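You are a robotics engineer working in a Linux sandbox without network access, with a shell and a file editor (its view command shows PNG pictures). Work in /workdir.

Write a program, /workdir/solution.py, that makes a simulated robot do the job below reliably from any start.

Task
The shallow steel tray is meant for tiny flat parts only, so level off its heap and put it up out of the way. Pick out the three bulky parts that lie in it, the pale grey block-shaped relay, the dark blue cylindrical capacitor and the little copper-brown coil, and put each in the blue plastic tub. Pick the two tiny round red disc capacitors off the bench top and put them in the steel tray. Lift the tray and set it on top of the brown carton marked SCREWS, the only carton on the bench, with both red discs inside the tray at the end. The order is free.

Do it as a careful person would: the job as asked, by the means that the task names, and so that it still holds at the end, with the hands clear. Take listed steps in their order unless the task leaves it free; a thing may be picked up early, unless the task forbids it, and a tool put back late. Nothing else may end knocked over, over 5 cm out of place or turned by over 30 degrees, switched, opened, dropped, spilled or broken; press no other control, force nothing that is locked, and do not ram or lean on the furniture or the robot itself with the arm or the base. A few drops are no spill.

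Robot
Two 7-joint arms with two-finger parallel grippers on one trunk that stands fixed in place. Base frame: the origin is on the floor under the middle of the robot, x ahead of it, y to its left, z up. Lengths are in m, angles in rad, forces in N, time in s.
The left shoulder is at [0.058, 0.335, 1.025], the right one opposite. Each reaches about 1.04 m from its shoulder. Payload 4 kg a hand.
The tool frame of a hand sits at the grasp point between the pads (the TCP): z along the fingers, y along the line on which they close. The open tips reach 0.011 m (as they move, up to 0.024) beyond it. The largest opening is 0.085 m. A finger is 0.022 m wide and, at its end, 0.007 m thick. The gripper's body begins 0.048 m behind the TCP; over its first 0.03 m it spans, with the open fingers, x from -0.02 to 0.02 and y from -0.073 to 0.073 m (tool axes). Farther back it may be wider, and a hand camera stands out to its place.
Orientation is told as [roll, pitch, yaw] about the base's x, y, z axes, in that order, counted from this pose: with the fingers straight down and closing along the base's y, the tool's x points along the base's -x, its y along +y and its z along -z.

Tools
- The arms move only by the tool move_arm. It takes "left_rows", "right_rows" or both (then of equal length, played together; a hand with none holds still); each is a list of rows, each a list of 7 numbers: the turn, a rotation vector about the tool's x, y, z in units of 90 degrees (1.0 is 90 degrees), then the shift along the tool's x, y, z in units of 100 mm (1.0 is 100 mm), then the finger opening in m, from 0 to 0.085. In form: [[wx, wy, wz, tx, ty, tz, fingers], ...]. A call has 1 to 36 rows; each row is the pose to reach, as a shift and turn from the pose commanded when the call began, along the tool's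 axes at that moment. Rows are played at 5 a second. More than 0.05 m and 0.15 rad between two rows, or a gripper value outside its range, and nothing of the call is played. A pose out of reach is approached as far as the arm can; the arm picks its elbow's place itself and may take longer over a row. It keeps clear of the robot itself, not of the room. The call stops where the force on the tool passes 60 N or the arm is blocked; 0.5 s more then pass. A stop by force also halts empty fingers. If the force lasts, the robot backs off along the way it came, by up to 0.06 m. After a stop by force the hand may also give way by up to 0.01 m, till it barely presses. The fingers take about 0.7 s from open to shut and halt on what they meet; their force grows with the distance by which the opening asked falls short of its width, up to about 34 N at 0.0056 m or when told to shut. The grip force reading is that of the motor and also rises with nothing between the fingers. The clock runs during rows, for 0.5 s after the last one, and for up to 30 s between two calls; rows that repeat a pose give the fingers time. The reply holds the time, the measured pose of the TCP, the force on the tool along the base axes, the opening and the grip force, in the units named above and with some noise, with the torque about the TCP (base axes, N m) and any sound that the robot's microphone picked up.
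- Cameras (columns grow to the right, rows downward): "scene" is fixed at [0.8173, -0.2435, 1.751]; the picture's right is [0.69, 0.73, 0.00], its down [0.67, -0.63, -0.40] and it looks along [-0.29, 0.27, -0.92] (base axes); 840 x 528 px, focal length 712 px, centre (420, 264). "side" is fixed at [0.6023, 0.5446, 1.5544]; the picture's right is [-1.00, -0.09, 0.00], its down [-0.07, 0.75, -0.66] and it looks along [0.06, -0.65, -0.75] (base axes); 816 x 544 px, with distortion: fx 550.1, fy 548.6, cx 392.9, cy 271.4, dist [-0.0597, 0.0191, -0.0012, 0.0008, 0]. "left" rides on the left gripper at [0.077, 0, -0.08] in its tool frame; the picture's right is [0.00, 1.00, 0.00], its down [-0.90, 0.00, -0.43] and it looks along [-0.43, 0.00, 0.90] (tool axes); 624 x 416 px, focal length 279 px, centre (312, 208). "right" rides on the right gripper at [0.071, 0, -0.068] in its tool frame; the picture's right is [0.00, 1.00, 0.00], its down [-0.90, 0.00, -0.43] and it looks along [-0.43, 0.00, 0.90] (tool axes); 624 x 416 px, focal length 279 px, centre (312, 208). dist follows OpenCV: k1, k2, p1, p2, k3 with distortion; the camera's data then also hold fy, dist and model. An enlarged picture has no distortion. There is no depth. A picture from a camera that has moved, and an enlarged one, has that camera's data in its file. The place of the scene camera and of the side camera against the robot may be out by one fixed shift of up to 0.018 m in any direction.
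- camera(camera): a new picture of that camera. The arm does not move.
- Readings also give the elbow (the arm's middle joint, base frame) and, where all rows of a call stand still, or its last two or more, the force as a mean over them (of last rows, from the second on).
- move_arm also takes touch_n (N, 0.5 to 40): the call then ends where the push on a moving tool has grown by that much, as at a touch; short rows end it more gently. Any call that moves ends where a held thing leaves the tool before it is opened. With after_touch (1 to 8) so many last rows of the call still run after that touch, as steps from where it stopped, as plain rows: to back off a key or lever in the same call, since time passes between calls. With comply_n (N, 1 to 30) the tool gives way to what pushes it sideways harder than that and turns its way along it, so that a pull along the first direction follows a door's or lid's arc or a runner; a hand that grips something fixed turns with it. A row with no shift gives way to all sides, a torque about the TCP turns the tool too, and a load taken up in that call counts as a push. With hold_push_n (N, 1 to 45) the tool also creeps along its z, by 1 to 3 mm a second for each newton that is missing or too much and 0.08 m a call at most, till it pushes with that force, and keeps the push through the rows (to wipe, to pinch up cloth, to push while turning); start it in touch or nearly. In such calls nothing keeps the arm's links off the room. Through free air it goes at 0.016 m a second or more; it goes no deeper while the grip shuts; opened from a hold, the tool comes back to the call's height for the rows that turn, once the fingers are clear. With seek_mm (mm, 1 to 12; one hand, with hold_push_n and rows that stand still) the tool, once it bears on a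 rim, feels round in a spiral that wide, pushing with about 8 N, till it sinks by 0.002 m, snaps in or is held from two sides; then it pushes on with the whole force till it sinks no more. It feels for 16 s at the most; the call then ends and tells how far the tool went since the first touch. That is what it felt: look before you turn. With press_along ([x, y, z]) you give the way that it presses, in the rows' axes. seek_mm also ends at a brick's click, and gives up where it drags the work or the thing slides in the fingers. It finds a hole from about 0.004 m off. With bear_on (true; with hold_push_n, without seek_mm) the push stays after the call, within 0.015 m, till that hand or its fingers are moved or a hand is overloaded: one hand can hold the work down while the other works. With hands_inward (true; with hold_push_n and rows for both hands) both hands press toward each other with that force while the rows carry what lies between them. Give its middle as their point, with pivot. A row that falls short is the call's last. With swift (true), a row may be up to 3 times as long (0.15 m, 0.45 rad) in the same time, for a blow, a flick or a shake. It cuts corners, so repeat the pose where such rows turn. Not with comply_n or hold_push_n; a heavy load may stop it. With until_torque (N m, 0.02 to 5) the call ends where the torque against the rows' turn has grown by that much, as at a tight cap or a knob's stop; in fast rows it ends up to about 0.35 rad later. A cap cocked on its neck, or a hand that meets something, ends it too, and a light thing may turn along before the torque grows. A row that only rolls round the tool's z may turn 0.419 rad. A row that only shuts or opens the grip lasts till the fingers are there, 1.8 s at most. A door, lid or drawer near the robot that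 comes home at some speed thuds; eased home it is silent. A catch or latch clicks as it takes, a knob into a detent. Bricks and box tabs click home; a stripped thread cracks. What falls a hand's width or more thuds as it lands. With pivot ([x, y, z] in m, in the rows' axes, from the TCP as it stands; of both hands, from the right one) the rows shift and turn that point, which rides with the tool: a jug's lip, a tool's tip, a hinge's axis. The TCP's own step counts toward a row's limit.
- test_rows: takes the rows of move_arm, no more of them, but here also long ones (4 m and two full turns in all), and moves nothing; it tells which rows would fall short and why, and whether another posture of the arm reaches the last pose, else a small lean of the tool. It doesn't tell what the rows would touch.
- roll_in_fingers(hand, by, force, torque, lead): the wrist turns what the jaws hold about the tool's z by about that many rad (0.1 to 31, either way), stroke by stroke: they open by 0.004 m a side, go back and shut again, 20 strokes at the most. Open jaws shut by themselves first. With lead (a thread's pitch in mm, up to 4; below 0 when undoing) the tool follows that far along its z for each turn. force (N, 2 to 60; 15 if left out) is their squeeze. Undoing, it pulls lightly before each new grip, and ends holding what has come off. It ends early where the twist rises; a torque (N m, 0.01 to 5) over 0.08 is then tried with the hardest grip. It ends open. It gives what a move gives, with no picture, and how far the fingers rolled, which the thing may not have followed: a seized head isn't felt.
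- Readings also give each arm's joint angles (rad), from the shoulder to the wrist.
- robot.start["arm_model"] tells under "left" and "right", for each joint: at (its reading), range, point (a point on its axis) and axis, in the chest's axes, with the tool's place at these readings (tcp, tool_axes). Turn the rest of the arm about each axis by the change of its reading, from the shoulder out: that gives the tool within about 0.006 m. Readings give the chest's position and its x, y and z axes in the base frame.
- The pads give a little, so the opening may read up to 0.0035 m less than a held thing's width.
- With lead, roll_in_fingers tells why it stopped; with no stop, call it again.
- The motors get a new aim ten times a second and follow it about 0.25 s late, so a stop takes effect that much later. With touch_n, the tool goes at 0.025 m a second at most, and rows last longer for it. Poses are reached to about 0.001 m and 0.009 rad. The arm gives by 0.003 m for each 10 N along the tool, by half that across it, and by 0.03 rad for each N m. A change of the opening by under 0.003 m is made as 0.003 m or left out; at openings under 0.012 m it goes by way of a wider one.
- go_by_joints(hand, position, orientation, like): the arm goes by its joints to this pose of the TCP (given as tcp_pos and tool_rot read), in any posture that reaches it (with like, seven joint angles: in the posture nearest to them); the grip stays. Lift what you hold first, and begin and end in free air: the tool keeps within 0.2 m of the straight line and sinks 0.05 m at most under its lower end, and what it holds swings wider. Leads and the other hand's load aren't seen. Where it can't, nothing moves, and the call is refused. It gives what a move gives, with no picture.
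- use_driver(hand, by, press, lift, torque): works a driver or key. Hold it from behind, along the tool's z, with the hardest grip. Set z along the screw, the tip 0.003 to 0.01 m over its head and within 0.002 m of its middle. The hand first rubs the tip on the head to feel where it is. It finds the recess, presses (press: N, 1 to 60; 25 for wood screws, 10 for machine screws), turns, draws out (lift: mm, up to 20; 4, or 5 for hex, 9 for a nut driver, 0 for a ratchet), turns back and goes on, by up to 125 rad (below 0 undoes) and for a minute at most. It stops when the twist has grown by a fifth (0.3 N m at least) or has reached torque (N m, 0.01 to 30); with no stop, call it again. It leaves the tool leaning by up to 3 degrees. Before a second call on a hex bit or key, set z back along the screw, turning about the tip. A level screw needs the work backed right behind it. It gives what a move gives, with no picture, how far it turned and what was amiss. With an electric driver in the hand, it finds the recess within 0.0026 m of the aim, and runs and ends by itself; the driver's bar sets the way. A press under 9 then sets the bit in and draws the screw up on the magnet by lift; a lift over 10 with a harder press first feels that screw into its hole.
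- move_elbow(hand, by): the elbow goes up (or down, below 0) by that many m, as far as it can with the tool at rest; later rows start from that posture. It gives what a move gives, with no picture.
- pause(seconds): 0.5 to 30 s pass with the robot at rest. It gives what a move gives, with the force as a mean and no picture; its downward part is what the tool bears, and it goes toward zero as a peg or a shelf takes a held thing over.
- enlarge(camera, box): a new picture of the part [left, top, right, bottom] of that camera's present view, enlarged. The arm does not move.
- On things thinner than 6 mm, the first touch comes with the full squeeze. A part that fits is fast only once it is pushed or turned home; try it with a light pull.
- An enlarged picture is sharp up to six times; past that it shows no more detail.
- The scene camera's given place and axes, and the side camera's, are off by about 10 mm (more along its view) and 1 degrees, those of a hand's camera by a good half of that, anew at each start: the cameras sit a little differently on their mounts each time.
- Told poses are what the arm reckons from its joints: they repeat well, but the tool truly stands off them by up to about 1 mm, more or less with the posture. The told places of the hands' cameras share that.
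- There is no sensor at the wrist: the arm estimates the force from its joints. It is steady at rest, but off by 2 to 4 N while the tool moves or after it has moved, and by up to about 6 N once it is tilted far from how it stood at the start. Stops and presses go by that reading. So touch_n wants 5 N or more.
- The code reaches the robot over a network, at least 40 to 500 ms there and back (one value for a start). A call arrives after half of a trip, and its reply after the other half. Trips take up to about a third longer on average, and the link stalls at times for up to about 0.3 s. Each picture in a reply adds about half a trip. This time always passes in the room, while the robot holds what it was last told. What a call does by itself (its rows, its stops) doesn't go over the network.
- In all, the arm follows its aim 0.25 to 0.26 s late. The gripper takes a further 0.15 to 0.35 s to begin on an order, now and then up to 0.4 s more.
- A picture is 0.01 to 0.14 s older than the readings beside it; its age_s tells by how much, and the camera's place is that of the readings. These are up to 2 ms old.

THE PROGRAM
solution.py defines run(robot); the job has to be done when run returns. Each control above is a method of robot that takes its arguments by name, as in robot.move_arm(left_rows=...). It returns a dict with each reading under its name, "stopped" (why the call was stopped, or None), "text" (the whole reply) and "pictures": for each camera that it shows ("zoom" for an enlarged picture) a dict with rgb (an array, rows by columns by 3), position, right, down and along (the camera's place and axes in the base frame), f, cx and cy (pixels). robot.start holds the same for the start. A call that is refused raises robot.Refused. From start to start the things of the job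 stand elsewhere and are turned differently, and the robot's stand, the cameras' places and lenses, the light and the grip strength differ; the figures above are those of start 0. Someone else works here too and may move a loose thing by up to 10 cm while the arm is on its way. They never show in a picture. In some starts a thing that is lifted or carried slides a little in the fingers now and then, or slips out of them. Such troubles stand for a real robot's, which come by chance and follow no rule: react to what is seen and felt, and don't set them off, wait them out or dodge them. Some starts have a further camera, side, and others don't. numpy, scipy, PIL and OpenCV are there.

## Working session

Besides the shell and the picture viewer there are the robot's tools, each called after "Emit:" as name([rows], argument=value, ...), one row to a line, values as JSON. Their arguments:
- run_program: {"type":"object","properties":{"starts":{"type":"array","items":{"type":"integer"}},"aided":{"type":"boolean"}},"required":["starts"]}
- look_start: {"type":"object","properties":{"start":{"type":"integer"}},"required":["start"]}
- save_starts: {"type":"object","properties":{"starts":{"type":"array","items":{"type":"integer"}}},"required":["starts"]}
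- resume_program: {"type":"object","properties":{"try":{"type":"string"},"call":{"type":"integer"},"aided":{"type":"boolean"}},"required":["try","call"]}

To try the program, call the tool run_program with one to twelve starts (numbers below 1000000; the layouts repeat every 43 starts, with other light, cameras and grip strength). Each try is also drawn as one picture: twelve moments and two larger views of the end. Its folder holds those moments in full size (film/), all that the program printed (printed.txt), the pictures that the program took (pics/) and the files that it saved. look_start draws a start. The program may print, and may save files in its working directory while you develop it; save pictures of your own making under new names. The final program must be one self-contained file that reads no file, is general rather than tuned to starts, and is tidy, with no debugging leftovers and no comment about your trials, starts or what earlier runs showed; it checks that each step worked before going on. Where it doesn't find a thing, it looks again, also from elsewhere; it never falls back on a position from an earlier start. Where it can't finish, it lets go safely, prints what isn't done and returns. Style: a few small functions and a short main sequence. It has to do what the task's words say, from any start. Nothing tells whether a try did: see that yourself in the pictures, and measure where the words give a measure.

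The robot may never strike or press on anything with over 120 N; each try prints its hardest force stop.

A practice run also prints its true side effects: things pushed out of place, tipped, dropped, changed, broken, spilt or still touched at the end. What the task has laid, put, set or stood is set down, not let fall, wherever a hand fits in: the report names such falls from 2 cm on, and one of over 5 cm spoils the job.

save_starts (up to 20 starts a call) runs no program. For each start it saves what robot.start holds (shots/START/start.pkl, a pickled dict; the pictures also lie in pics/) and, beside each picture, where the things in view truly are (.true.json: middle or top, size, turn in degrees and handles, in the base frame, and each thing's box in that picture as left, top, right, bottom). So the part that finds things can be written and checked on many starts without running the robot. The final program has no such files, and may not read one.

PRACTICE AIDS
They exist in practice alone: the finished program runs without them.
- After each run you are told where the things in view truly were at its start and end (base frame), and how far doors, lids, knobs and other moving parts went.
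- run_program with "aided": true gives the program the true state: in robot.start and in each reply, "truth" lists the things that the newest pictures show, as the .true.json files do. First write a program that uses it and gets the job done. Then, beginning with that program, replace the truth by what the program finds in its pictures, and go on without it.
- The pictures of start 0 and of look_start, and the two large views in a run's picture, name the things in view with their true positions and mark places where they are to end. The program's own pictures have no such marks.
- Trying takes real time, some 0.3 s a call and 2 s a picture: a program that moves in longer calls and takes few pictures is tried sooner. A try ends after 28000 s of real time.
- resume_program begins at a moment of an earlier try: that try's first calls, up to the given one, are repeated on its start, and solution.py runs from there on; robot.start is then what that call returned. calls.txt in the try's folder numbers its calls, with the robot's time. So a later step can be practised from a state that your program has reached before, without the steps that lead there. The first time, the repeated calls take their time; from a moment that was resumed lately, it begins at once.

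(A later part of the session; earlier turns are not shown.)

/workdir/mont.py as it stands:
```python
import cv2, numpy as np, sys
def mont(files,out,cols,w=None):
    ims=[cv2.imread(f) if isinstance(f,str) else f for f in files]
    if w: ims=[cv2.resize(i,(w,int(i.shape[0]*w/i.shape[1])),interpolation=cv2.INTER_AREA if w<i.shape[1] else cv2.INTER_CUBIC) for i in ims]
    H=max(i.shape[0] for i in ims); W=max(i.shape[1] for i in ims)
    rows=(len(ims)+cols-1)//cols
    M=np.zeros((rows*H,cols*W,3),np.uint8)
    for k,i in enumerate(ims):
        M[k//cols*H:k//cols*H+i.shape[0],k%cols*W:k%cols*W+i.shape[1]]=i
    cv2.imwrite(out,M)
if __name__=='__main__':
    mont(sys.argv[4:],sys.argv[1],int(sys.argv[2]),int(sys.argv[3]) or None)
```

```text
truly, at the end (base frame, m): relay middle [0.619, -0.209, 0.775], turned -161.0 degrees; blue parts tub middle [0.605, -0.189, 0.78], turned -63.0 degrees; capacitor middle [0.597, -0.171, 0.771], turned -129.0 degrees; choke coil middle [0.586, -0.148, 0.77], turned -62.0 degrees; disc capacitor middle [0.892, -0.275, 0.856], turned 159.0 degrees; parts tray middle [0.867, -0.276, 0.86], turned -179.0 degrees; disc capacitor middle [0.863, -0.276, 0.856], turned 161.0 degrees; spares box middle [0.863, -0.276, 0.805], turned -159.0 degrees; black plug adapter middle [0.564, 0.401, 0.812], turned -120.0 degrees; orange iron plug middle [0.59, 0.434, 0.808], turned -120.0 degrees; middle socket switch middle [0.595, 0.383, 0.798], turned to -10.0 degrees (shut -10.0, open 10.0); near socket switch middle [0.616, 0.419, 0.798], turned to -10.0 degrees (shut -10.0, open 10.0); far socket switch middle [0.573, 0.345, 0.798], turned to -10.0 degrees (shut -10.0, open 10.0); extension board middle [0.578, 0.393, 0.778], turned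 -120.0 degrees; soldering iron middle [0.621, 0.35, 0.773], turned -123.0 degrees; silver capacitor middle [0.679, 0.389, 0.767], turned -150.0 degrees
truly, parts that move: far socket switch turns from -10 (shut) to 10 (open) degrees: -10 at the start, -10 to -10 on the way, -10 at the end; middle socket switch turns from -10 (shut) to 10 (open) degrees: -10 at the start, -10 to -10 on the way, -10 at the end; near socket switch turns from -10 (shut) to 10 (open) degrees: -10 at the start, -10 to -10 on the way, -10 at the end; sprung battery contact slides from 0 (shut) to 4 (open) mm: -0 at the start, -0 to -0 on the way, -0 at the end; tester switch turns from -10 (shut) to 10 (open) degrees: -10 at the start, -10 to -10 on the way, -10 at the end; black test button slides from 0 (shut) to 1 (open) mm: -0 at the start, -0 to -0 on the way, -0 at the end; mains switch turns from -10 (shut) to 10 (open) degrees: 10 at the start, 10 to 10 on the way, 10 at the end; red slider slides from 0 (shut) to 12 (open) mm: -0 at the start, -0 to -0 on the way, -0 at the end
All done.

start 1016: the program ran to its end; ended at 432 s after 234 calls; force stops 0; side effects: none; picture: runs/045_start1016/film.png
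truly, at the start (base frame, m): relay middle [0.72, -0.06, 0.775], turned 180.0 degrees; blue parts tub middle [0.6, -0.175, 0.78], turned 180.0 degrees; capacitor middle [0.642, -0.056, 0.771], turned -90.0 degrees; choke coil middle [0.684, -0.062, 0.77], turned 180.0 degrees; disc capacitor middle [0.784, 0.368, 0.762], turned 91.0 degrees; parts tray middle [0.68, -0.06, 0.77], turned 175.0 degrees; disc capacitor middle [0.684, 0.181, 0.763], turned -20.0 degrees; spares box middle [0.63, -0.339, 0.805], turned -57.0 degrees; far socket switch middle [0.523, 0.295, 0.798], turned to -10.0 degrees (shut -10.0, open 10.0); black plug adapter middle [0.514, 0.351, 0.812], turned -120.0 degrees; middle socket switch middle [0.545, 0.333, 0.798], turned to -10.0 degrees (shut -10.0, open 10.0); heat sink middle [0.574, 0.234, 0.775], turned -130.0 degrees; orange iron plug middle [0.54, 0.384, 0.808], turned -120.0 degrees; extension board middle [0.529, 0.342, 0.778], turned -120.0 degrees; near socket switch middle [0.567, 0.369, 0.798], turned to -10.0 degrees (shut -10.0, open 10.0); soldering iron middle [0.571, 0.299, 0.773], turned -123.0 degrees
truly, at the end (base frame, m): relay middle [0.627, -0.168, 0.775], turned -99.0 degrees; blue parts tub middle [0.6, -0.175, 0.78], turned -180.0 degrees; capacitor middle [0.593, -0.178, 0.771], turned -179.0 degrees; choke coil middle [0.561, -0.176, 0.77], turned -176.0 degrees; disc capacitor middle [0.608, -0.344, 0.856], turned -26.0 degrees; parts tray middle [0.633, -0.341, 0.86], turned -177.0 degrees; disc capacitor middle [0.638, -0.344, 0.856], turned -32.0 degrees; spares box middle [0.63, -0.339, 0.805], turned -57.0 degrees; orange iron plug middle [0.54, 0.384, 0.808], turned -120.0 degrees; black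 plug adapter middle [0.514, 0.351, 0.812], turned -120.0 degrees; near socket switch middle [0.567, 0.369, 0.798], turned to -10.0 degrees (shut -10.0, open 10.0); middle socket switch middle [0.545, 0.333, 0.798], turned to -10.0 degrees (shut -10.0, open 10.0); extension board middle [0.529, 0.342, 0.778], turned -120.0 degrees; far socket switch middle [0.523, 0.295, 0.798], turned to -10.0 degrees (shut -10.0, open 10.0); soldering iron middle [0.571, 0.299, 0.773], turned -123.0 degrees; insulated spade terminal middle [0.629, 0.361, 0.763], turned -110.0 degrees
truly, parts that move: far socket switch turns from -10 (shut) to 10 (open) degrees: -10 at the start, -10 to -10 on the way, -10 at the end; middle socket switch turns from -10 (shut) to 10 (open) degrees: -10 at the start, -10 to -10 on the way, -10 at the end; near socket switch turns from -10 (shut) to 10 (open) degrees: -10 at the start, -10 to -10 on the way, -10 at the end; sprung battery contact slides from 0 (shut) to 4 (open) mm: -0 at the start, -0 to -0 on the way, -0 at the end; black test button slides from 0 (shut) to 1 (open) mm: -0 at the start, -0 to -0 on the way, -0 at the end; tester switch turns from -10 (shut) to 10 (open) degrees: -10 at the start, -10 to -10 on the way, -10 at the end; red slider slides from 0 (shut) to 12 (open) mm: -0 at the start, -0 to -0 on the way, -0 at the end
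All done.

start 1017: the program ran to its end; ended at 593 s after 389 calls; force stops 0; side effects: none; picture: runs/045_start1017/film.png
truly, at the start (base frame, m): relay middle [0.72, 0.04, 0.775], turned -180.0 degrees; blue parts tub middle [0.6, -0.075, 0.78], turned -180.0 degrees; capacitor middle [0.642, 0.044, 0.771], turned -90.0 degrees; choke coil middle [0.684, 0.038, 0.77], turned -180.0 degrees; disc capacitor middle [0.78, 0.352, 0.762], turned -162.0 degrees; parts tray middle [0.68, 0.04, 0.77], turned 175.0 degrees; disc capacitor middle [0.717, 0.271, 0.762], turned 78.0 degrees; spares box middle [0.838, -0.24, 0.805], turned 115.0 degrees; iron rest middle [0.565, 0.17, 0.782], turned -92.0 degrees; far socket switch middle [0.523, 0.395, 0.798], turned to -10.0 degrees (shut -10.0, open 10.0); heat sink middle [0.574, 0.334, 0.775], turned -130.0 degrees; black plug adapter middle [0.514, 0.451, 0.812], turned -120.0 degrees; middle socket switch middle [0.545, 0.433, 0.798], turned to -10.0 degrees (shut -10.0, open 10.0); AV line tester middle [0.68, 0.2, 0.777], turned -176.0 degrees; tester switch middle [0.715, 0.212, 0.795], turned to -10.0 degrees (shut -10.0, open 10.0); extension board middle [0.528, 0.443, 0.778], turned -120.0 degrees
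truly, at the end (base frame, m): relay middle [0.627, -0.068, 0.775], turned -110.0 degrees; blue parts tub middle [0.602, -0.074, 0.78], turned 180.0 degrees; capacitor middle [0.796, -0.267, 0.866], turned -116.0 degrees; choke coil middle [0.565, -0.073, 0.77], turned -170.0 degrees; disc capacitor middle [0.866, -0.235, 0.856], turned 163.0 degrees; parts tray middle [0.84, -0.239, 0.86], turned -176.0 degrees; disc capacitor middle [0.844, -0.24, 0.856], turned -12.0 degrees; spares box middle [0.838, -0.24, 0.805], turned 115.0 degrees; black plug adapter middle [0.514, 0.451, 0.812], turned -120.0 degrees; orange iron plug middle [0.54, 0.484, 0.808], turned -120.0 degrees; middle socket switch middle [0.545, 0.433, 0.798], turned to -10.0 degrees (shut -10.0, open 10.0); far socket switch middle [0.523, 0.395, 0.798], turned to -10.0 degrees (shut -10.0, open 10.0); near socket switch middle [0.566, 0.469, 0.798], turned to -10.0 degrees (shut -10.0, open 10.0); extension board middle [0.528, 0.443, 0.778], turned -120.0 degrees; soldering iron middle [0.571, 0.4, 0.773], turned -123.0 degrees; silver capacitor middle [0.629, 0.439, 0.767], turned -150.0 degrees
truly, parts that move: far socket switch turns from -10 (shut) to 10 (open) degrees: -10 at the start, -10 to -10 on the way, -10 at the end; middle socket switch turns from -10 (shut) to 10 (open) degrees: -10 at the start, -10 to -10 on the way, -10 at the end; tester switch turns from -10 (shut) to 10 (open) degrees: -10 at the start, -10 to -10 on the way, -10 at the end; near socket switch turns from -10 (shut) to 10 (open) degrees: -10 at the start, -10 to -10 on the way, -10 at the end; sprung battery contact slides from 0 (shut) to 4 (open) mm: -0 at the start, -0 to -0 on the way, -0 at the end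; black test button slides from 0 (shut) to 1 (open) mm: -0 at the start, -0 to -0 on the way, -0 at the end; mains switch turns from -10 (shut) to 10 (open) degrees: 10 at the start, 10 to 10 on the way, 10 at the end; red slider slides from 0 (shut) to 12 (open) mm: -0 at the start, -0 to -0 on the way, -0 at the end
Not done: capacitor in the tub

start 1018: the program ran to its end; ended at 401 s after 233 calls; force stops 0; side effects: none; picture: runs/045_start1018/film.png
truly, at the start (base frame, m): relay middle [0.77, -0.01, 0.775], turned -180.0 degrees; blue parts tub middle [0.665, -0.285, 0.78], turned 173.0 degrees; capacitor middle [0.692, -0.006, 0.771], turned -90.0 degrees; choke coil middle [0.734, -0.012, 0.77], turned -180.0 degrees; disc capacitor middle [0.764, 0.322, 0.762], turned -23.0 degrees; parts tray middle [0.73, -0.01, 0.77], turned 175.0 degrees; disc capacitor middle [0.746, 0.235, 0.763], turned 12.0 degrees; spares box middle [0.869, -0.265, 0.805], turned 126.0 degrees; iron rest middle [0.615, 0.12, 0.782], turned -92.0 degrees; far socket switch middle [0.573, 0.345, 0.798], turned to -10.0 degrees (shut -10.0, open 10.0); black plug adapter middle [0.564, 0.401, 0.812], turned -120.0 degrees; heat sink middle [0.624, 0.284, 0.775], turned -130.0 degrees; middle socket switch middle [0.595, 0.383, 0.798], turned to -10.0 degrees (shut -10.0, open 10.0); extension board middle [0.578, 0.393, 0.778], turned -120.0 degrees; orange iron plug middle [0.59, 0.434, 0.808], turned -120.0 degrees; AV line tester middle [0.73, 0.15, 0.777], turned -176.0 degrees
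truly, at the end (base frame, m): relay middle [0.689, -0.279, 0.775], turned -107.0 degrees; blue parts tub middle [0.665, -0.285, 0.78], turned 173.0 degrees; capacitor middle [0.654, -0.285, 0.771], turned -179.0 degrees; choke coil middle [0.63, -0.275, 0.77], turned -173.0 degrees; disc capacitor middle [0.846, -0.268, 0.856], turned -16.0 degrees; parts tray middle [0.871, -0.264, 0.86], turned -174.0 degrees; disc capacitor middle [0.875, -0.267, 0.856], turned -8.0 degrees; spares box middle [0.869, -0.265, 0.805], turned 126.0 degrees; black plug adapter middle [0.564, 0.401, 0.812], turned -120.0 degrees; orange iron plug middle [0.59, 0.434, 0.808], turned -120.0 degrees; middle socket switch middle [0.595, 0.383, 0.798], turned to -10.0 degrees (shut -10.0, open 10.0); far socket switch middle [0.573, 0.345, 0.798], turned to -10.0 degrees (shut -10.0, open 10.0); near socket switch middle [0.616, 0.419, 0.798], turned to -10.0 degrees (shut -10.0, open 10.0); extension board middle [0.578, 0.393, 0.778], turned -120.0 degrees; soldering iron middle [0.621, 0.35, 0.773], turned -123.0 degrees; silver capacitor middle [0.679, 0.389, 0.767], turned -150.0 degrees
truly, parts that move: far socket switch turns from -10 (shut) to 10 (open) degrees: -10 at the start, -10 to -10 on the way, -10 at the end; middle socket switch turns from -10 (shut) to 10 (open) degrees: -10 at the start, -10 to -10 on the way, -10 at the end; near socket switch turns from -10 (shut) to 10 (open) degrees: -10 at the start, -10 to -10 on the way, -10 at the end; sprung battery contact slides from 0 (shut) to 4 (open) mm: -0 at the start, -0 to -0 on the way, -0 at the end; tester switch turns from -10 (shut) to 10 (open) degrees: -10 at the start, -10 to -10 on the way, -10 at the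 end; black test button slides from 0 (shut) to 1 (open) mm: -0 at the start, -0 to -0 on the way, -0 at the end; mains switch turns from -10 (shut) to 10 (open) degrees: 10 at the start, 10 to 10 on the way, 10 at the end; red slider slides from 0 (shut) to 12 (open) mm: -0 at the start, -0 to -0 on the way, -0 at the end
All done.

start 1019: the program ran to its end; ended at 489 s after 234 calls; force stops 0; side effects: none; picture: runs/045_start1019/film.png
truly, at the start (base frame, m): relay middle [0.72, 0.04, 0.775], turned 180.0 degrees; blue parts tub middle [0.6, -0.075, 0.78], turned 180.0 degrees; capacitor middle [0.642, 0.044, 0.771], turned -90.0 degrees; choke coil middle [0.684, 0.038, 0.77], turned 180.0 degrees; disc capacitor middle [0.63, 0.131, 0.762], turned 34.0 degrees; parts tray middle [0.68, 0.04, 0.77], turned 175.0 degrees; disc capacitor middle [0.704, 0.343, 0.762], turned 93.0 degrees; spares box middle [0.779, -0.129, 0.805], turned -4.0 degrees; iron rest middle [0.565, 0.17, 0.782], turned -92.0 degrees; far socket switch middle [0.523, 0.395, 0.798], turned to -10.0 degrees (shut -10.0, open 10.0); black plug adapter middle [0.514, 0.451, 0.812], turned -120.0 degrees; heat sink middle [0.574, 0.334, 0.775], turned -130.0 degrees; middle socket switch middle [0.546, 0.433, 0.798], turned to -10.0 degrees (shut -10.0, open 10.0); AV line tester middle [0.68, 0.2, 0.777], turned -176.0 degrees; extension board middle [0.529, 0.442, 0.778], turned -120.0 degrees; orange iron plug middle [0.54, 0.484, 0.808], turned -120.0 degrees
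truly, at the end (base frame, m): relay middle [0.627, -0.068, 0.775], turned -109.0 degrees; blue parts tub middle [0.601, -0.075, 0.78], turned -180.0 degrees; capacitor middle [0.594, -0.08, 0.771], turned 154.0 degrees; choke coil middle [0.562, -0.076, 0.77], turned -180.0 degrees; disc capacitor middle [0.759, -0.136, 0.856], turned -5.0 degrees; parts tray middle [0.783, -0.129, 0.86], turned -163.0 degrees; disc capacitor middle [0.786, -0.131, 0.856], turned -5.0 degrees; spares box middle [0.779, -0.129, 0.805], turned -4.0 degrees; black plug adapter middle [0.514, 0.451, 0.812], turned -120.0 degrees; orange iron plug middle [0.54, 0.484, 0.808], turned -120.0 degrees; middle socket switch middle [0.546, 0.433, 0.798], turned to -10.0 degrees (shut -10.0, open 10.0); far socket switch middle [0.523, 0.395, 0.798], turned to -10.0 degrees (shut -10.0, open 10.0); near socket switch middle [0.567, 0.469, 0.798], turned to -10.0 degrees (shut -10.0, open 10.0); extension board middle [0.529, 0.442, 0.778], turned -120.0 degrees; soldering iron middle [0.571, 0.399, 0.773], turned -123.0 degrees; silver capacitor middle [0.629, 0.438, 0.767], turned -150.0 degrees
truly, parts that move: far socket switch turns from -10 (shut) to 10 (open) degrees: -10 at the start, -10 to -10 on the way, -10 at the end; middle socket switch turns from -10 (shut) to 10 (open) degrees: -10 at the start, -10 to -10 on the way, -10 at the end; near socket switch turns from -10 (shut) to 10 (open) degrees: -10 at the start, -10 to -10 on the way, -10 at the end; sprung battery contact slides from 0 (shut) to 4 (open) mm: -0 at the start, -0 to -0 on the way, -0 at the end; black test button slides from 0 (shut) to 1 (open) mm: -0 at the start, -0 to -0 on the way, -0 at the end; tester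 switch turns from -10 (shut) to 10 (open) degrees: -10 at the start, -10 to -10 on the way, -10 at the end; mains switch turns from -10 (shut) to 10 (open) degrees: 10 at the start, 10 to 10 on the way, 10 at the end; red slider slides from 0 (shut) to 12 (open) mm: -0 at the start, -0 to -0 on the way, -0 at the end
All done.

start 1020: the program ran to its end; ended at 398 s after 251 calls; force stops 0; side effects: none; picture: runs/045_start1020/film.png
truly, at the start (base frame, m): relay middle [0.72, -0.06, 0.775], turned 180.0 degrees; blue parts tub middle [0.571, -0.175, 0.78], turned -2.0 degrees; capacitor middle [0.642, -0.056, 0.771], turned -90.0 degrees; choke coil middle [0.684, -0.062, 0.77], turned 180.0 degrees; disc capacitor middle [0.763, 0.197, 0.762], turned -167.0 degrees; parts tray middle [0.68, -0.06, 0.77], turned 175.0 degrees; disc capacitor middle [0.7, 0.18, 0.763], turned -43.0 degrees; spares box middle [0.62, -0.32, 0.805], turned 180.0 degrees; far socket switch middle [0.523, 0.295, 0.798], turned to -10.0 degrees (shut -10.0, open 10.0); black plug adapter middle [0.514, 0.351, 0.812], turned -120.0 degrees; middle socket switch middle [0.545, 0.333, 0.798], turned to -10.0 degrees (shut -10.0, open 10.0); heat sink middle [0.574, 0.234, 0.775], turned -130.0 degrees; orange iron plug middle [0.54, 0.384, 0.808], turned -120.0 degrees; extension board middle [0.529, 0.342, 0.778], turned -120.0 degrees; near socket switch middle [0.567, 0.369, 0.798], turned to -10.0 degrees (shut -10.0, open 10.0); soldering iron middle [0.571, 0.299, 0.773], turned -123.0 degrees
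truly, at the end (base frame, m): relay middle [0.549, -0.162, 0.775], turned -92.0 degrees; blue parts tub middle [0.573, -0.175, 0.78], turned -2.0 degrees; capacitor middle [0.588, -0.186, 0.771], turned 115.0 degrees; choke coil middle [0.607, -0.18, 0.77], turned 129.0 degrees; disc capacitor middle [0.589, -0.318, 0.856], turned 140.0 degrees; parts tray middle [0.621, -0.321, 0.86], turned 179.0 degrees; disc capacitor middle [0.627, -0.323, 0.856], turned -42.0 degrees; spares box middle [0.62, -0.32, 0.805], turned 180.0 degrees; orange iron plug middle [0.54, 0.384, 0.808], turned -120.0 degrees; black plug adapter middle [0.514, 0.351, 0.812], turned -120.0 degrees; near socket switch middle [0.567, 0.369, 0.798], turned to -10.0 degrees (shut -10.0, open 10.0); middle socket switch middle [0.545, 0.333, 0.798], turned to -10.0 degrees (shut -10.0, open 10.0); extension board middle [0.529, 0.342, 0.778], turned -120.0 degrees; far socket switch middle [0.523, 0.295, 0.798], turned to -10.0 degrees (shut -10.0, open 10.0); soldering iron middle [0.571, 0.299, 0.773], turned -123.0 degrees; insulated spade terminal middle [0.629, 0.361, 0.763], turned -110.0 degrees
truly, parts that move: far socket switch turns from -10 (shut) to 10 (open) degrees: -10 at the start, -10 to -10 on the way, -10 at the end; middle socket switch turns from -10 (shut) to 10 (open) degrees: -10 at the start, -10 to -10 on the way, -10 at the end; near socket switch turns from -10 (shut) to 10 (open) degrees: -10 at the start, -10 to -10 on the way, -10 at the end; sprung battery contact slides from 0 (shut) to 4 (open) mm: -0 at the start, -0 to -0 on the way, -0 at the end; black test button slides from 0 (shut) to 1 (open) mm: -0 at the start, -0 to -0 on the way, -0 at the end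; tester switch turns from -10 (shut) to 10 (open) degrees: -10 at the start, -10 to -10 on the way, -10 at the end; mains switch turns from -10 (shut) to 10 (open) degrees: 10 at the start, 10 to 10 on the way, 10 at the end; red slider slides from 0 (shut) to 12 (open) mm: -0 at the start, -0 to -0 on the way, -0 at the end
All done.

start 1021: the program ran to its end; ended at 396 s after 232 calls; force stops 0; side effects: none; picture: runs/045_start1021/film.png
truly, at the start (base frame, m): relay middle [0.72, 0.04, 0.775], turned 180.0 degrees; blue parts tub middle [0.6, -0.075, 0.78], turned 180.0 degrees; capacitor middle [0.642, 0.044, 0.771], turned -90.0 degrees; choke coil middle [0.684, 0.038, 0.77], turned 180.0 degrees; disc capacitor middle [0.672, 0.311, 0.762], turned -115.0 degrees; parts tray middle [0.68, 0.04, 0.77], turned 175.0 degrees; disc capacitor middle [0.74, 0.294, 0.762], turned -167.0 degrees; spares box middle [0.675, -0.236, 0.805], turned 164.0 degrees; far socket switch middle [0.523, 0.395, 0.798], turned to -10.0 degrees (shut -10.0, open 10.0); black plug adapter middle [0.514, 0.451, 0.812], turned -120.0 degrees; iron rest middle [0.565, 0.17, 0.782], turned -92.0 degrees; middle socket switch middle [0.546, 0.433, 0.798], turned to -10.0 degrees (shut -10.0, open 10.0); heat sink middle [0.574, 0.334, 0.775], turned -130.0 degrees; orange iron plug middle [0.54, 0.484, 0.808], turned -120.0 degrees; extension board middle [0.529, 0.442, 0.778], turned -120.0 degrees; mains switch middle [0.478, -0.234, 0.637], turned to 10.0 degrees (shut -10.0, open 10.0)
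truly, at the end (base frame, m): relay middle [0.631, -0.068, 0.775], turned -97.0 degrees; blue parts tub middle [0.601, -0.074, 0.78], turned 180.0 degrees; capacitor middle [0.598, -0.07, 0.771], turned -163.0 degrees; choke coil middle [0.567, -0.072, 0.77], turned -168.0 degrees; disc capacitor middle [0.65, -0.244, 0.856], turned -8.0 degrees; parts tray middle [0.675, -0.236, 0.86], turned -166.0 degrees; disc capacitor middle [0.672, -0.236, 0.856], turned 169.0 degrees; spares box middle [0.675, -0.236, 0.805], turned 164.0 degrees; black plug adapter middle [0.514, 0.451, 0.812], turned -120.0 degrees; orange iron plug middle [0.54, 0.484, 0.808], turned -120.0 degrees; middle socket switch middle [0.546, 0.433, 0.798], turned to -10.0 degrees (shut -10.0, open 10.0); far socket switch middle [0.523, 0.395, 0.798], turned to -10.0 degrees (shut -10.0, open 10.0); near socket switch middle [0.567, 0.469, 0.798], turned to -10.0 degrees (shut -10.0, open 10.0); extension board middle [0.529, 0.442, 0.778], turned -120.0 degrees; soldering iron middle [0.571, 0.399, 0.773], turned -123.0 degrees; silver capacitor middle [0.629, 0.438, 0.767], turned -150.0 degrees
truly, parts that move: far socket switch turns from -10 (shut) to 10 (open) degrees: -10 at the start, -10 to -10 on the way, -10 at the end; middle socket switch turns from -10 (shut) to 10 (open) degrees: -10 at the start, -10 to -10 on the way, -10 at the end; mains switch turns from -10 (shut) to 10 (open) degrees: 10 at the start, 10 to 10 on the way, 10 at the end; near socket switch turns from -10 (shut) to 10 (open) degrees: -10 at the start, -10 to -10 on the way, -10 at the end; sprung battery contact slides from 0 (shut) to 4 (open) mm: -0 at the start, -0 to -0 on the way, -0 at the end; tester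 switch turns from -10 (shut) to 10 (open) degrees: -10 at the start, -10 to -10 on the way, -10 at the end; black test button slides from 0 (shut) to 1 (open) mm: -0 at the start, -0 to -0 on the way, -0 at the end; red slider slides from 0 (shut) to 12 (open) mm: -0 at the start, -0 to -0 on the way, -0 at the end
All done.

start 1022: the program ran to its end; ended at 397 s after 244 calls; force stops 0; side effects: none; picture: runs/045_start1022/film.png
truly, at the start (base frame, m): relay middle [0.72, -0.06, 0.775], turned 180.0 degrees; blue parts tub middle [0.628, -0.28, 0.78], turned -82.0 degrees; capacitor middle [0.642, -0.056, 0.771], turned -90.0 degrees; choke coil middle [0.684, -0.062, 0.77], turned 180.0 degrees; disc capacitor middle [0.651, 0.034, 0.762], turned 121.0 degrees; parts tray middle [0.68, -0.06, 0.77], turned 175.0 degrees; disc capacitor middle [0.719, 0.271, 0.762], turned 169.0 degrees; spares box middle [0.857, -0.301, 0.805], turned -90.0 degrees; far socket switch middle [0.523, 0.295, 0.798], turned to -10.0 degrees (shut -10.0, open 10.0); heat sink middle [0.574, 0.234, 0.775], turned -130.0 degrees; black plug adapter middle [0.514, 0.351, 0.812], turned -120.0 degrees; iron rest middle [0.565, 0.07, 0.782], turned -92.0 degrees; middle socket switch middle [0.545, 0.333, 0.798], turned to -10.0 degrees (shut -10.0, open 10.0); screw middle [0.623, 0.265, 0.762], turned 130.0 degrees; AV line tester middle [0.68, 0.1, 0.777], turned -176.0 degrees; extension board middle [0.529, 0.342, 0.778], turned -120.0 degrees
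truly, at the end (base frame, m): relay middle [0.626, -0.254, 0.775], turned -171.0 degrees; blue parts tub middle [0.628, -0.28, 0.78], turned -81.0 degrees; capacitor middle [0.628, -0.286, 0.771], turned -81.0 degrees; choke coil middle [0.637, -0.325, 0.77], turned 99.0 degrees; disc capacitor middle [0.828, -0.3, 0.856], turned 150.0 degrees; parts tray middle [0.862, -0.301, 0.86], turned -180.0 degrees; disc capacitor middle [0.86, -0.299, 0.856], turned 147.0 degrees; spares box middle [0.857, -0.301, 0.805], turned -90.0 degrees; orange iron plug middle [0.54, 0.384, 0.808], turned -120.0 degrees; black plug adapter middle [0.514, 0.351, 0.812], turned -120.0 degrees; near socket switch middle [0.567, 0.369, 0.798], turned to -10.0 degrees (shut -10.0, open 10.0); middle socket switch middle [0.545, 0.333, 0.798], turned to -10.0 degrees (shut -10.0, open 10.0); extension board middle [0.529, 0.342, 0.778], turned -120.0 degrees; far socket switch middle [0.523, 0.295, 0.798], turned to -10.0 degrees (shut -10.0, open 10.0); soldering iron middle [0.571, 0.299, 0.773], turned -123.0 degrees; insulated spade terminal middle [0.629, 0.361, 0.763], turned -110.0 degrees
truly, parts that move: far socket switch turns from -10 (shut) to 10 (open) degrees: -10 at the start, -10 to -10 on the way, -10 at the end; middle socket switch turns from -10 (shut) to 10 (open) degrees: -10 at the start, -10 to -10 on the way, -10 at the end; near socket switch turns from -10 (shut) to 10 (open) degrees: -10 at the start, -10 to -10 on the way, -10 at the end; sprung battery contact slides from 0 (shut) to 4 (open) mm: -0 at the start, -0 to -0 on the way, -0 at the end; black test button slides from 0 (shut) to 1 (open) mm: -0 at the start, -0 to -0 on the way, -0 at the end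; tester switch turns from -10 (shut) to 10 (open) degrees: -10 at the start, -10 to -10 on the way, -10 at the end; red slider slides from 0 (shut) to 12 (open) mm: -0 at the start, -0 to -0 on the way, -0 at the end
All done.

start 1023: the program ran to its end; ended at 375 s after 232 calls; force stops 0; side effects: none; picture: runs/045_start1023/film.png
truly, at the start (base frame, m): relay middle [0.72, -0.01, 0.775], turned 180.0 degrees; blue parts tub middle [0.631, -0.118, 0.78], turned 5.0 degrees; capacitor middle [0.642, -0.006, 0.771], turned -90.0 degrees; choke coil middle [0.684, -0.012, 0.77], turned 180.0 degrees; disc capacitor middle [0.835, 0.307, 0.762], turned -56.0 degrees; parts tray middle [0.68, -0.01, 0.77], turned 175.0 degrees; disc capacitor middle [0.809, 0.261, 0.762], turned -166.0 degrees; spares box middle [0.654, -0.288, 0.805], turned 170.0 degrees; iron rest middle [0.565, 0.12, 0.782], turned -92.0 degrees; far socket switch middle [0.523, 0.345, 0.798], turned to -10.0 degrees (shut -10.0, open 10.0); black plug adapter middle [0.514, 0.401, 0.812], turned -120.0 degrees; heat sink middle [0.574, 0.284, 0.775], turned -130.0 degrees; middle socket switch middle [0.546, 0.383, 0.798], turned to -10.0 degrees (shut -10.0, open 10.0); mains switch middle [0.478, -0.284, 0.637], turned to 10.0 degrees (shut -10.0, open 10.0); extension board middle [0.529, 0.392, 0.778], turned -120.0 degrees; orange iron plug middle [0.54, 0.434, 0.808], turned -120.0 degrees
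truly, at the end (base frame, m): relay middle [0.655, -0.108, 0.775], turned -105.0 degrees; blue parts tub middle [0.631, -0.118, 0.78], turned 5.0 degrees; capacitor middle [0.623, -0.121, 0.771], turned -113.0 degrees; choke coil middle [0.599, -0.124, 0.77], turned 155.0 degrees; disc capacitor middle [0.63, -0.294, 0.856], turned -10.0 degrees; parts tray middle [0.656, -0.289, 0.86], turned -171.0 degrees; disc capacitor middle [0.653, -0.289, 0.856], turned 167.0 degrees; spares box middle [0.654, -0.288, 0.805], turned 170.0 degrees; black plug adapter middle [0.514, 0.401, 0.812], turned -120.0 degrees; orange iron plug middle [0.54, 0.434, 0.808], turned -120.0 degrees; near socket switch middle [0.567, 0.419, 0.798], turned to -10.0 degrees (shut -10.0, open 10.0); middle socket switch middle [0.546, 0.383, 0.798], turned to -10.0 degrees (shut -10.0, open 10.0); far socket switch middle [0.523, 0.345, 0.798], turned to -10.0 degrees (shut -10.0, open 10.0); extension board middle [0.529, 0.392, 0.778], turned -120.0 degrees; soldering iron middle [0.571, 0.349, 0.773], turned -123.0 degrees; silver capacitor middle [0.629, 0.388, 0.767], turned -150.0 degrees
truly, parts that move: far socket switch turns from -10 (shut) to 10 (open) degrees: -10 at the start, -10 to -10 on the way, -10 at the end; middle socket switch turns from -10 (shut) to 10 (open) degrees: -10 at the start, -10 to -10 on the way, -10 at the end; mains switch turns from -10 (shut) to 10 (open) degrees: 10 at the start, 10 to 10 on the way, 10 at the end; near socket switch turns from -10 (shut) to 10 (open) degrees: -10 at the start, -10 to -10 on the way, -10 at the end; sprung battery contact slides from 0 (shut) to 4 (open) mm: -0 at the start, -0 to -0 on the way, -0 at the end; black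 test button slides from 0 (shut) to 1 (open) mm: -0 at the start, -0 to -0 on the way, -0 at the end; tester switch turns from -10 (shut) to 10 (open) degrees: -10 at the start, -10 to -10 on the way, -10 at the end; red slider slides from 0 (shut) to 12 (open) mm: -0 at the start, -0 to -0 on the way, -0 at the end
All done.
```

```bash
cd /workdir; P=runs/045_start1017/pics; sed -n 88,200p runs/045_start1017/calls.txt | grep -v move_arm | awk '{printf "%s:%s:%s ",$1,$2,substr($4,1,1)}'; echo; ls $P/*.png | sed 's/.*\///;s/.png//' | sed -n 33,80p | tr '\n' ' '; python3 mont.py /tmp/m.png 4 330 $(ls $P/*.png | sed -n 38,53p)
```

```text
89:144.3:c 91:146.2:c 93:149.3:e 95:151.2:e 97:153.2:e 101:160.2:e 111:178.9:c 113:180.8:c 115:182.7:c 117:185.6:e 119:187.6:e 121:189.6:e 125:195.6:e 129:200.6:e 131:202.5:e 133:204.4:e 137:210.7:e 145:223.8:e 147:225.7:e 149:227.6:e 153:233.3:e 161:245.5:e 163:247.4:e 165:249.4:e 169:256.2:e 173:261.8:e 175:263.7:e 177:265.7:e 181:272.0:e 189:284.4:e 191:286.3:e 193:288.2:e 197:293.8:e 
097_right 100_right 107_right 110_right 112_right 114_zoom 116_zoom 119_zoom 123_zoom 135_right 137_right 140_right 142_zoom 144_zoom 146_zoom 151_zoom 155_zoom 157_zoom 160_zoom 164_zoom 173_zoom 175_zoom 178_zoom 182_zoom 191_zoom 193_zoom 195_zoom 200_zoom 204_zoom 206_zoom 208_zoom 213_zoom 221_zoom 224_zoom 226_zoom 230_zoom 240_left 242_left 245_left 247_left 249_left 251_left 253_zoom 255_zoom 258_zoom 262_zoom 273_left 275_left 
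```

View /tmp/m.png

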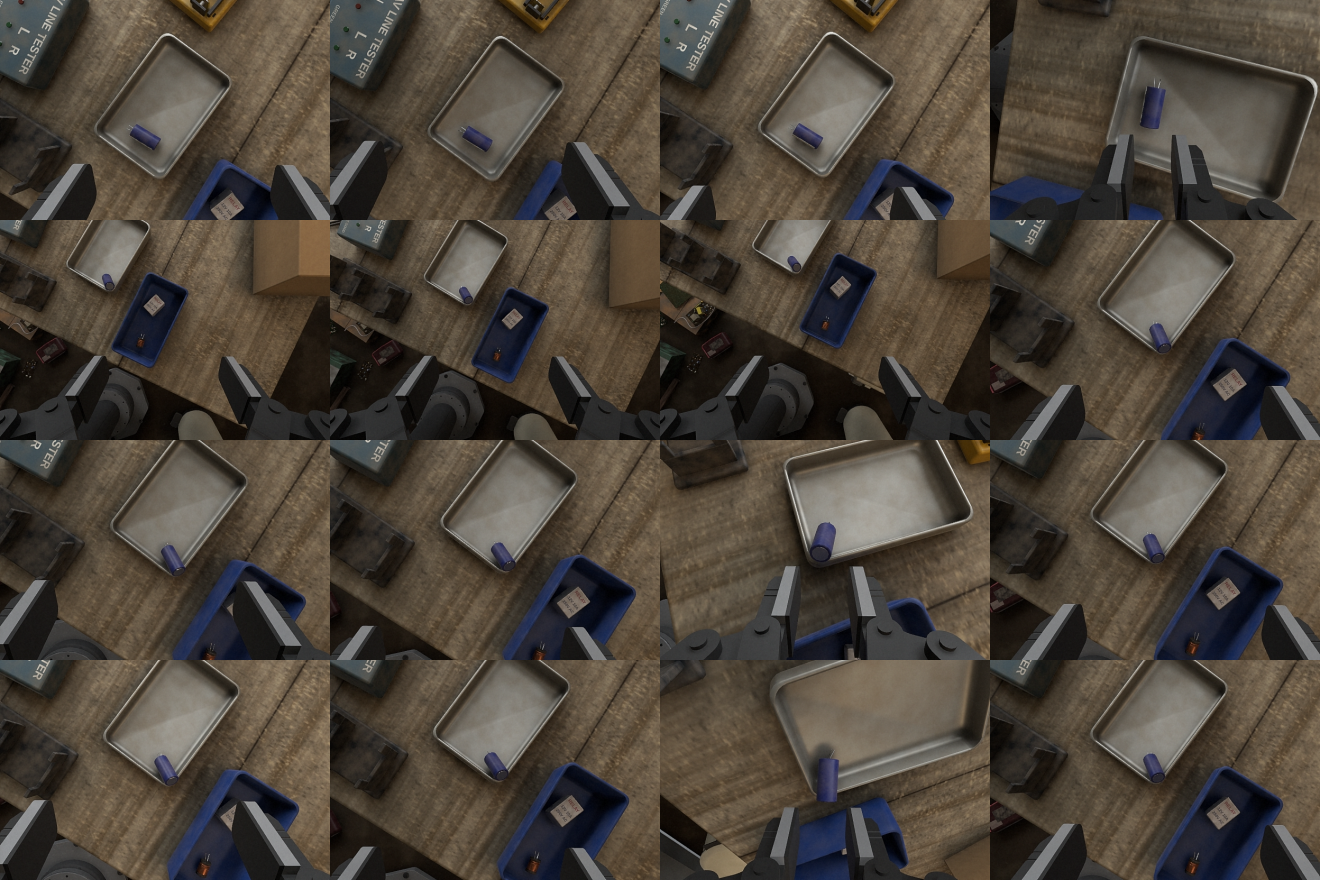

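```bash
cd /workdir && cmp solution.py final_v2.py && wc -l solution.py src/*.py && cat build.sh
```

```text
  1041 solution.py
   159 src/a_geom.py
   265 src/b_vision.py
   210 src/c_arm.py
   178 src/d_plan.py
   229 src/e_job.py
    86 src/z_dev.py
  2168 total
#!/bin/bash
cd /workdir; if [ "$1" = final ]; then cat src/[a-e]_*.py > solution.py; else cat src/[a-e]_*.py src/z_dev.py > solution.py; fi; python3 -m py_compile solution.py && wc -l solution.py
```

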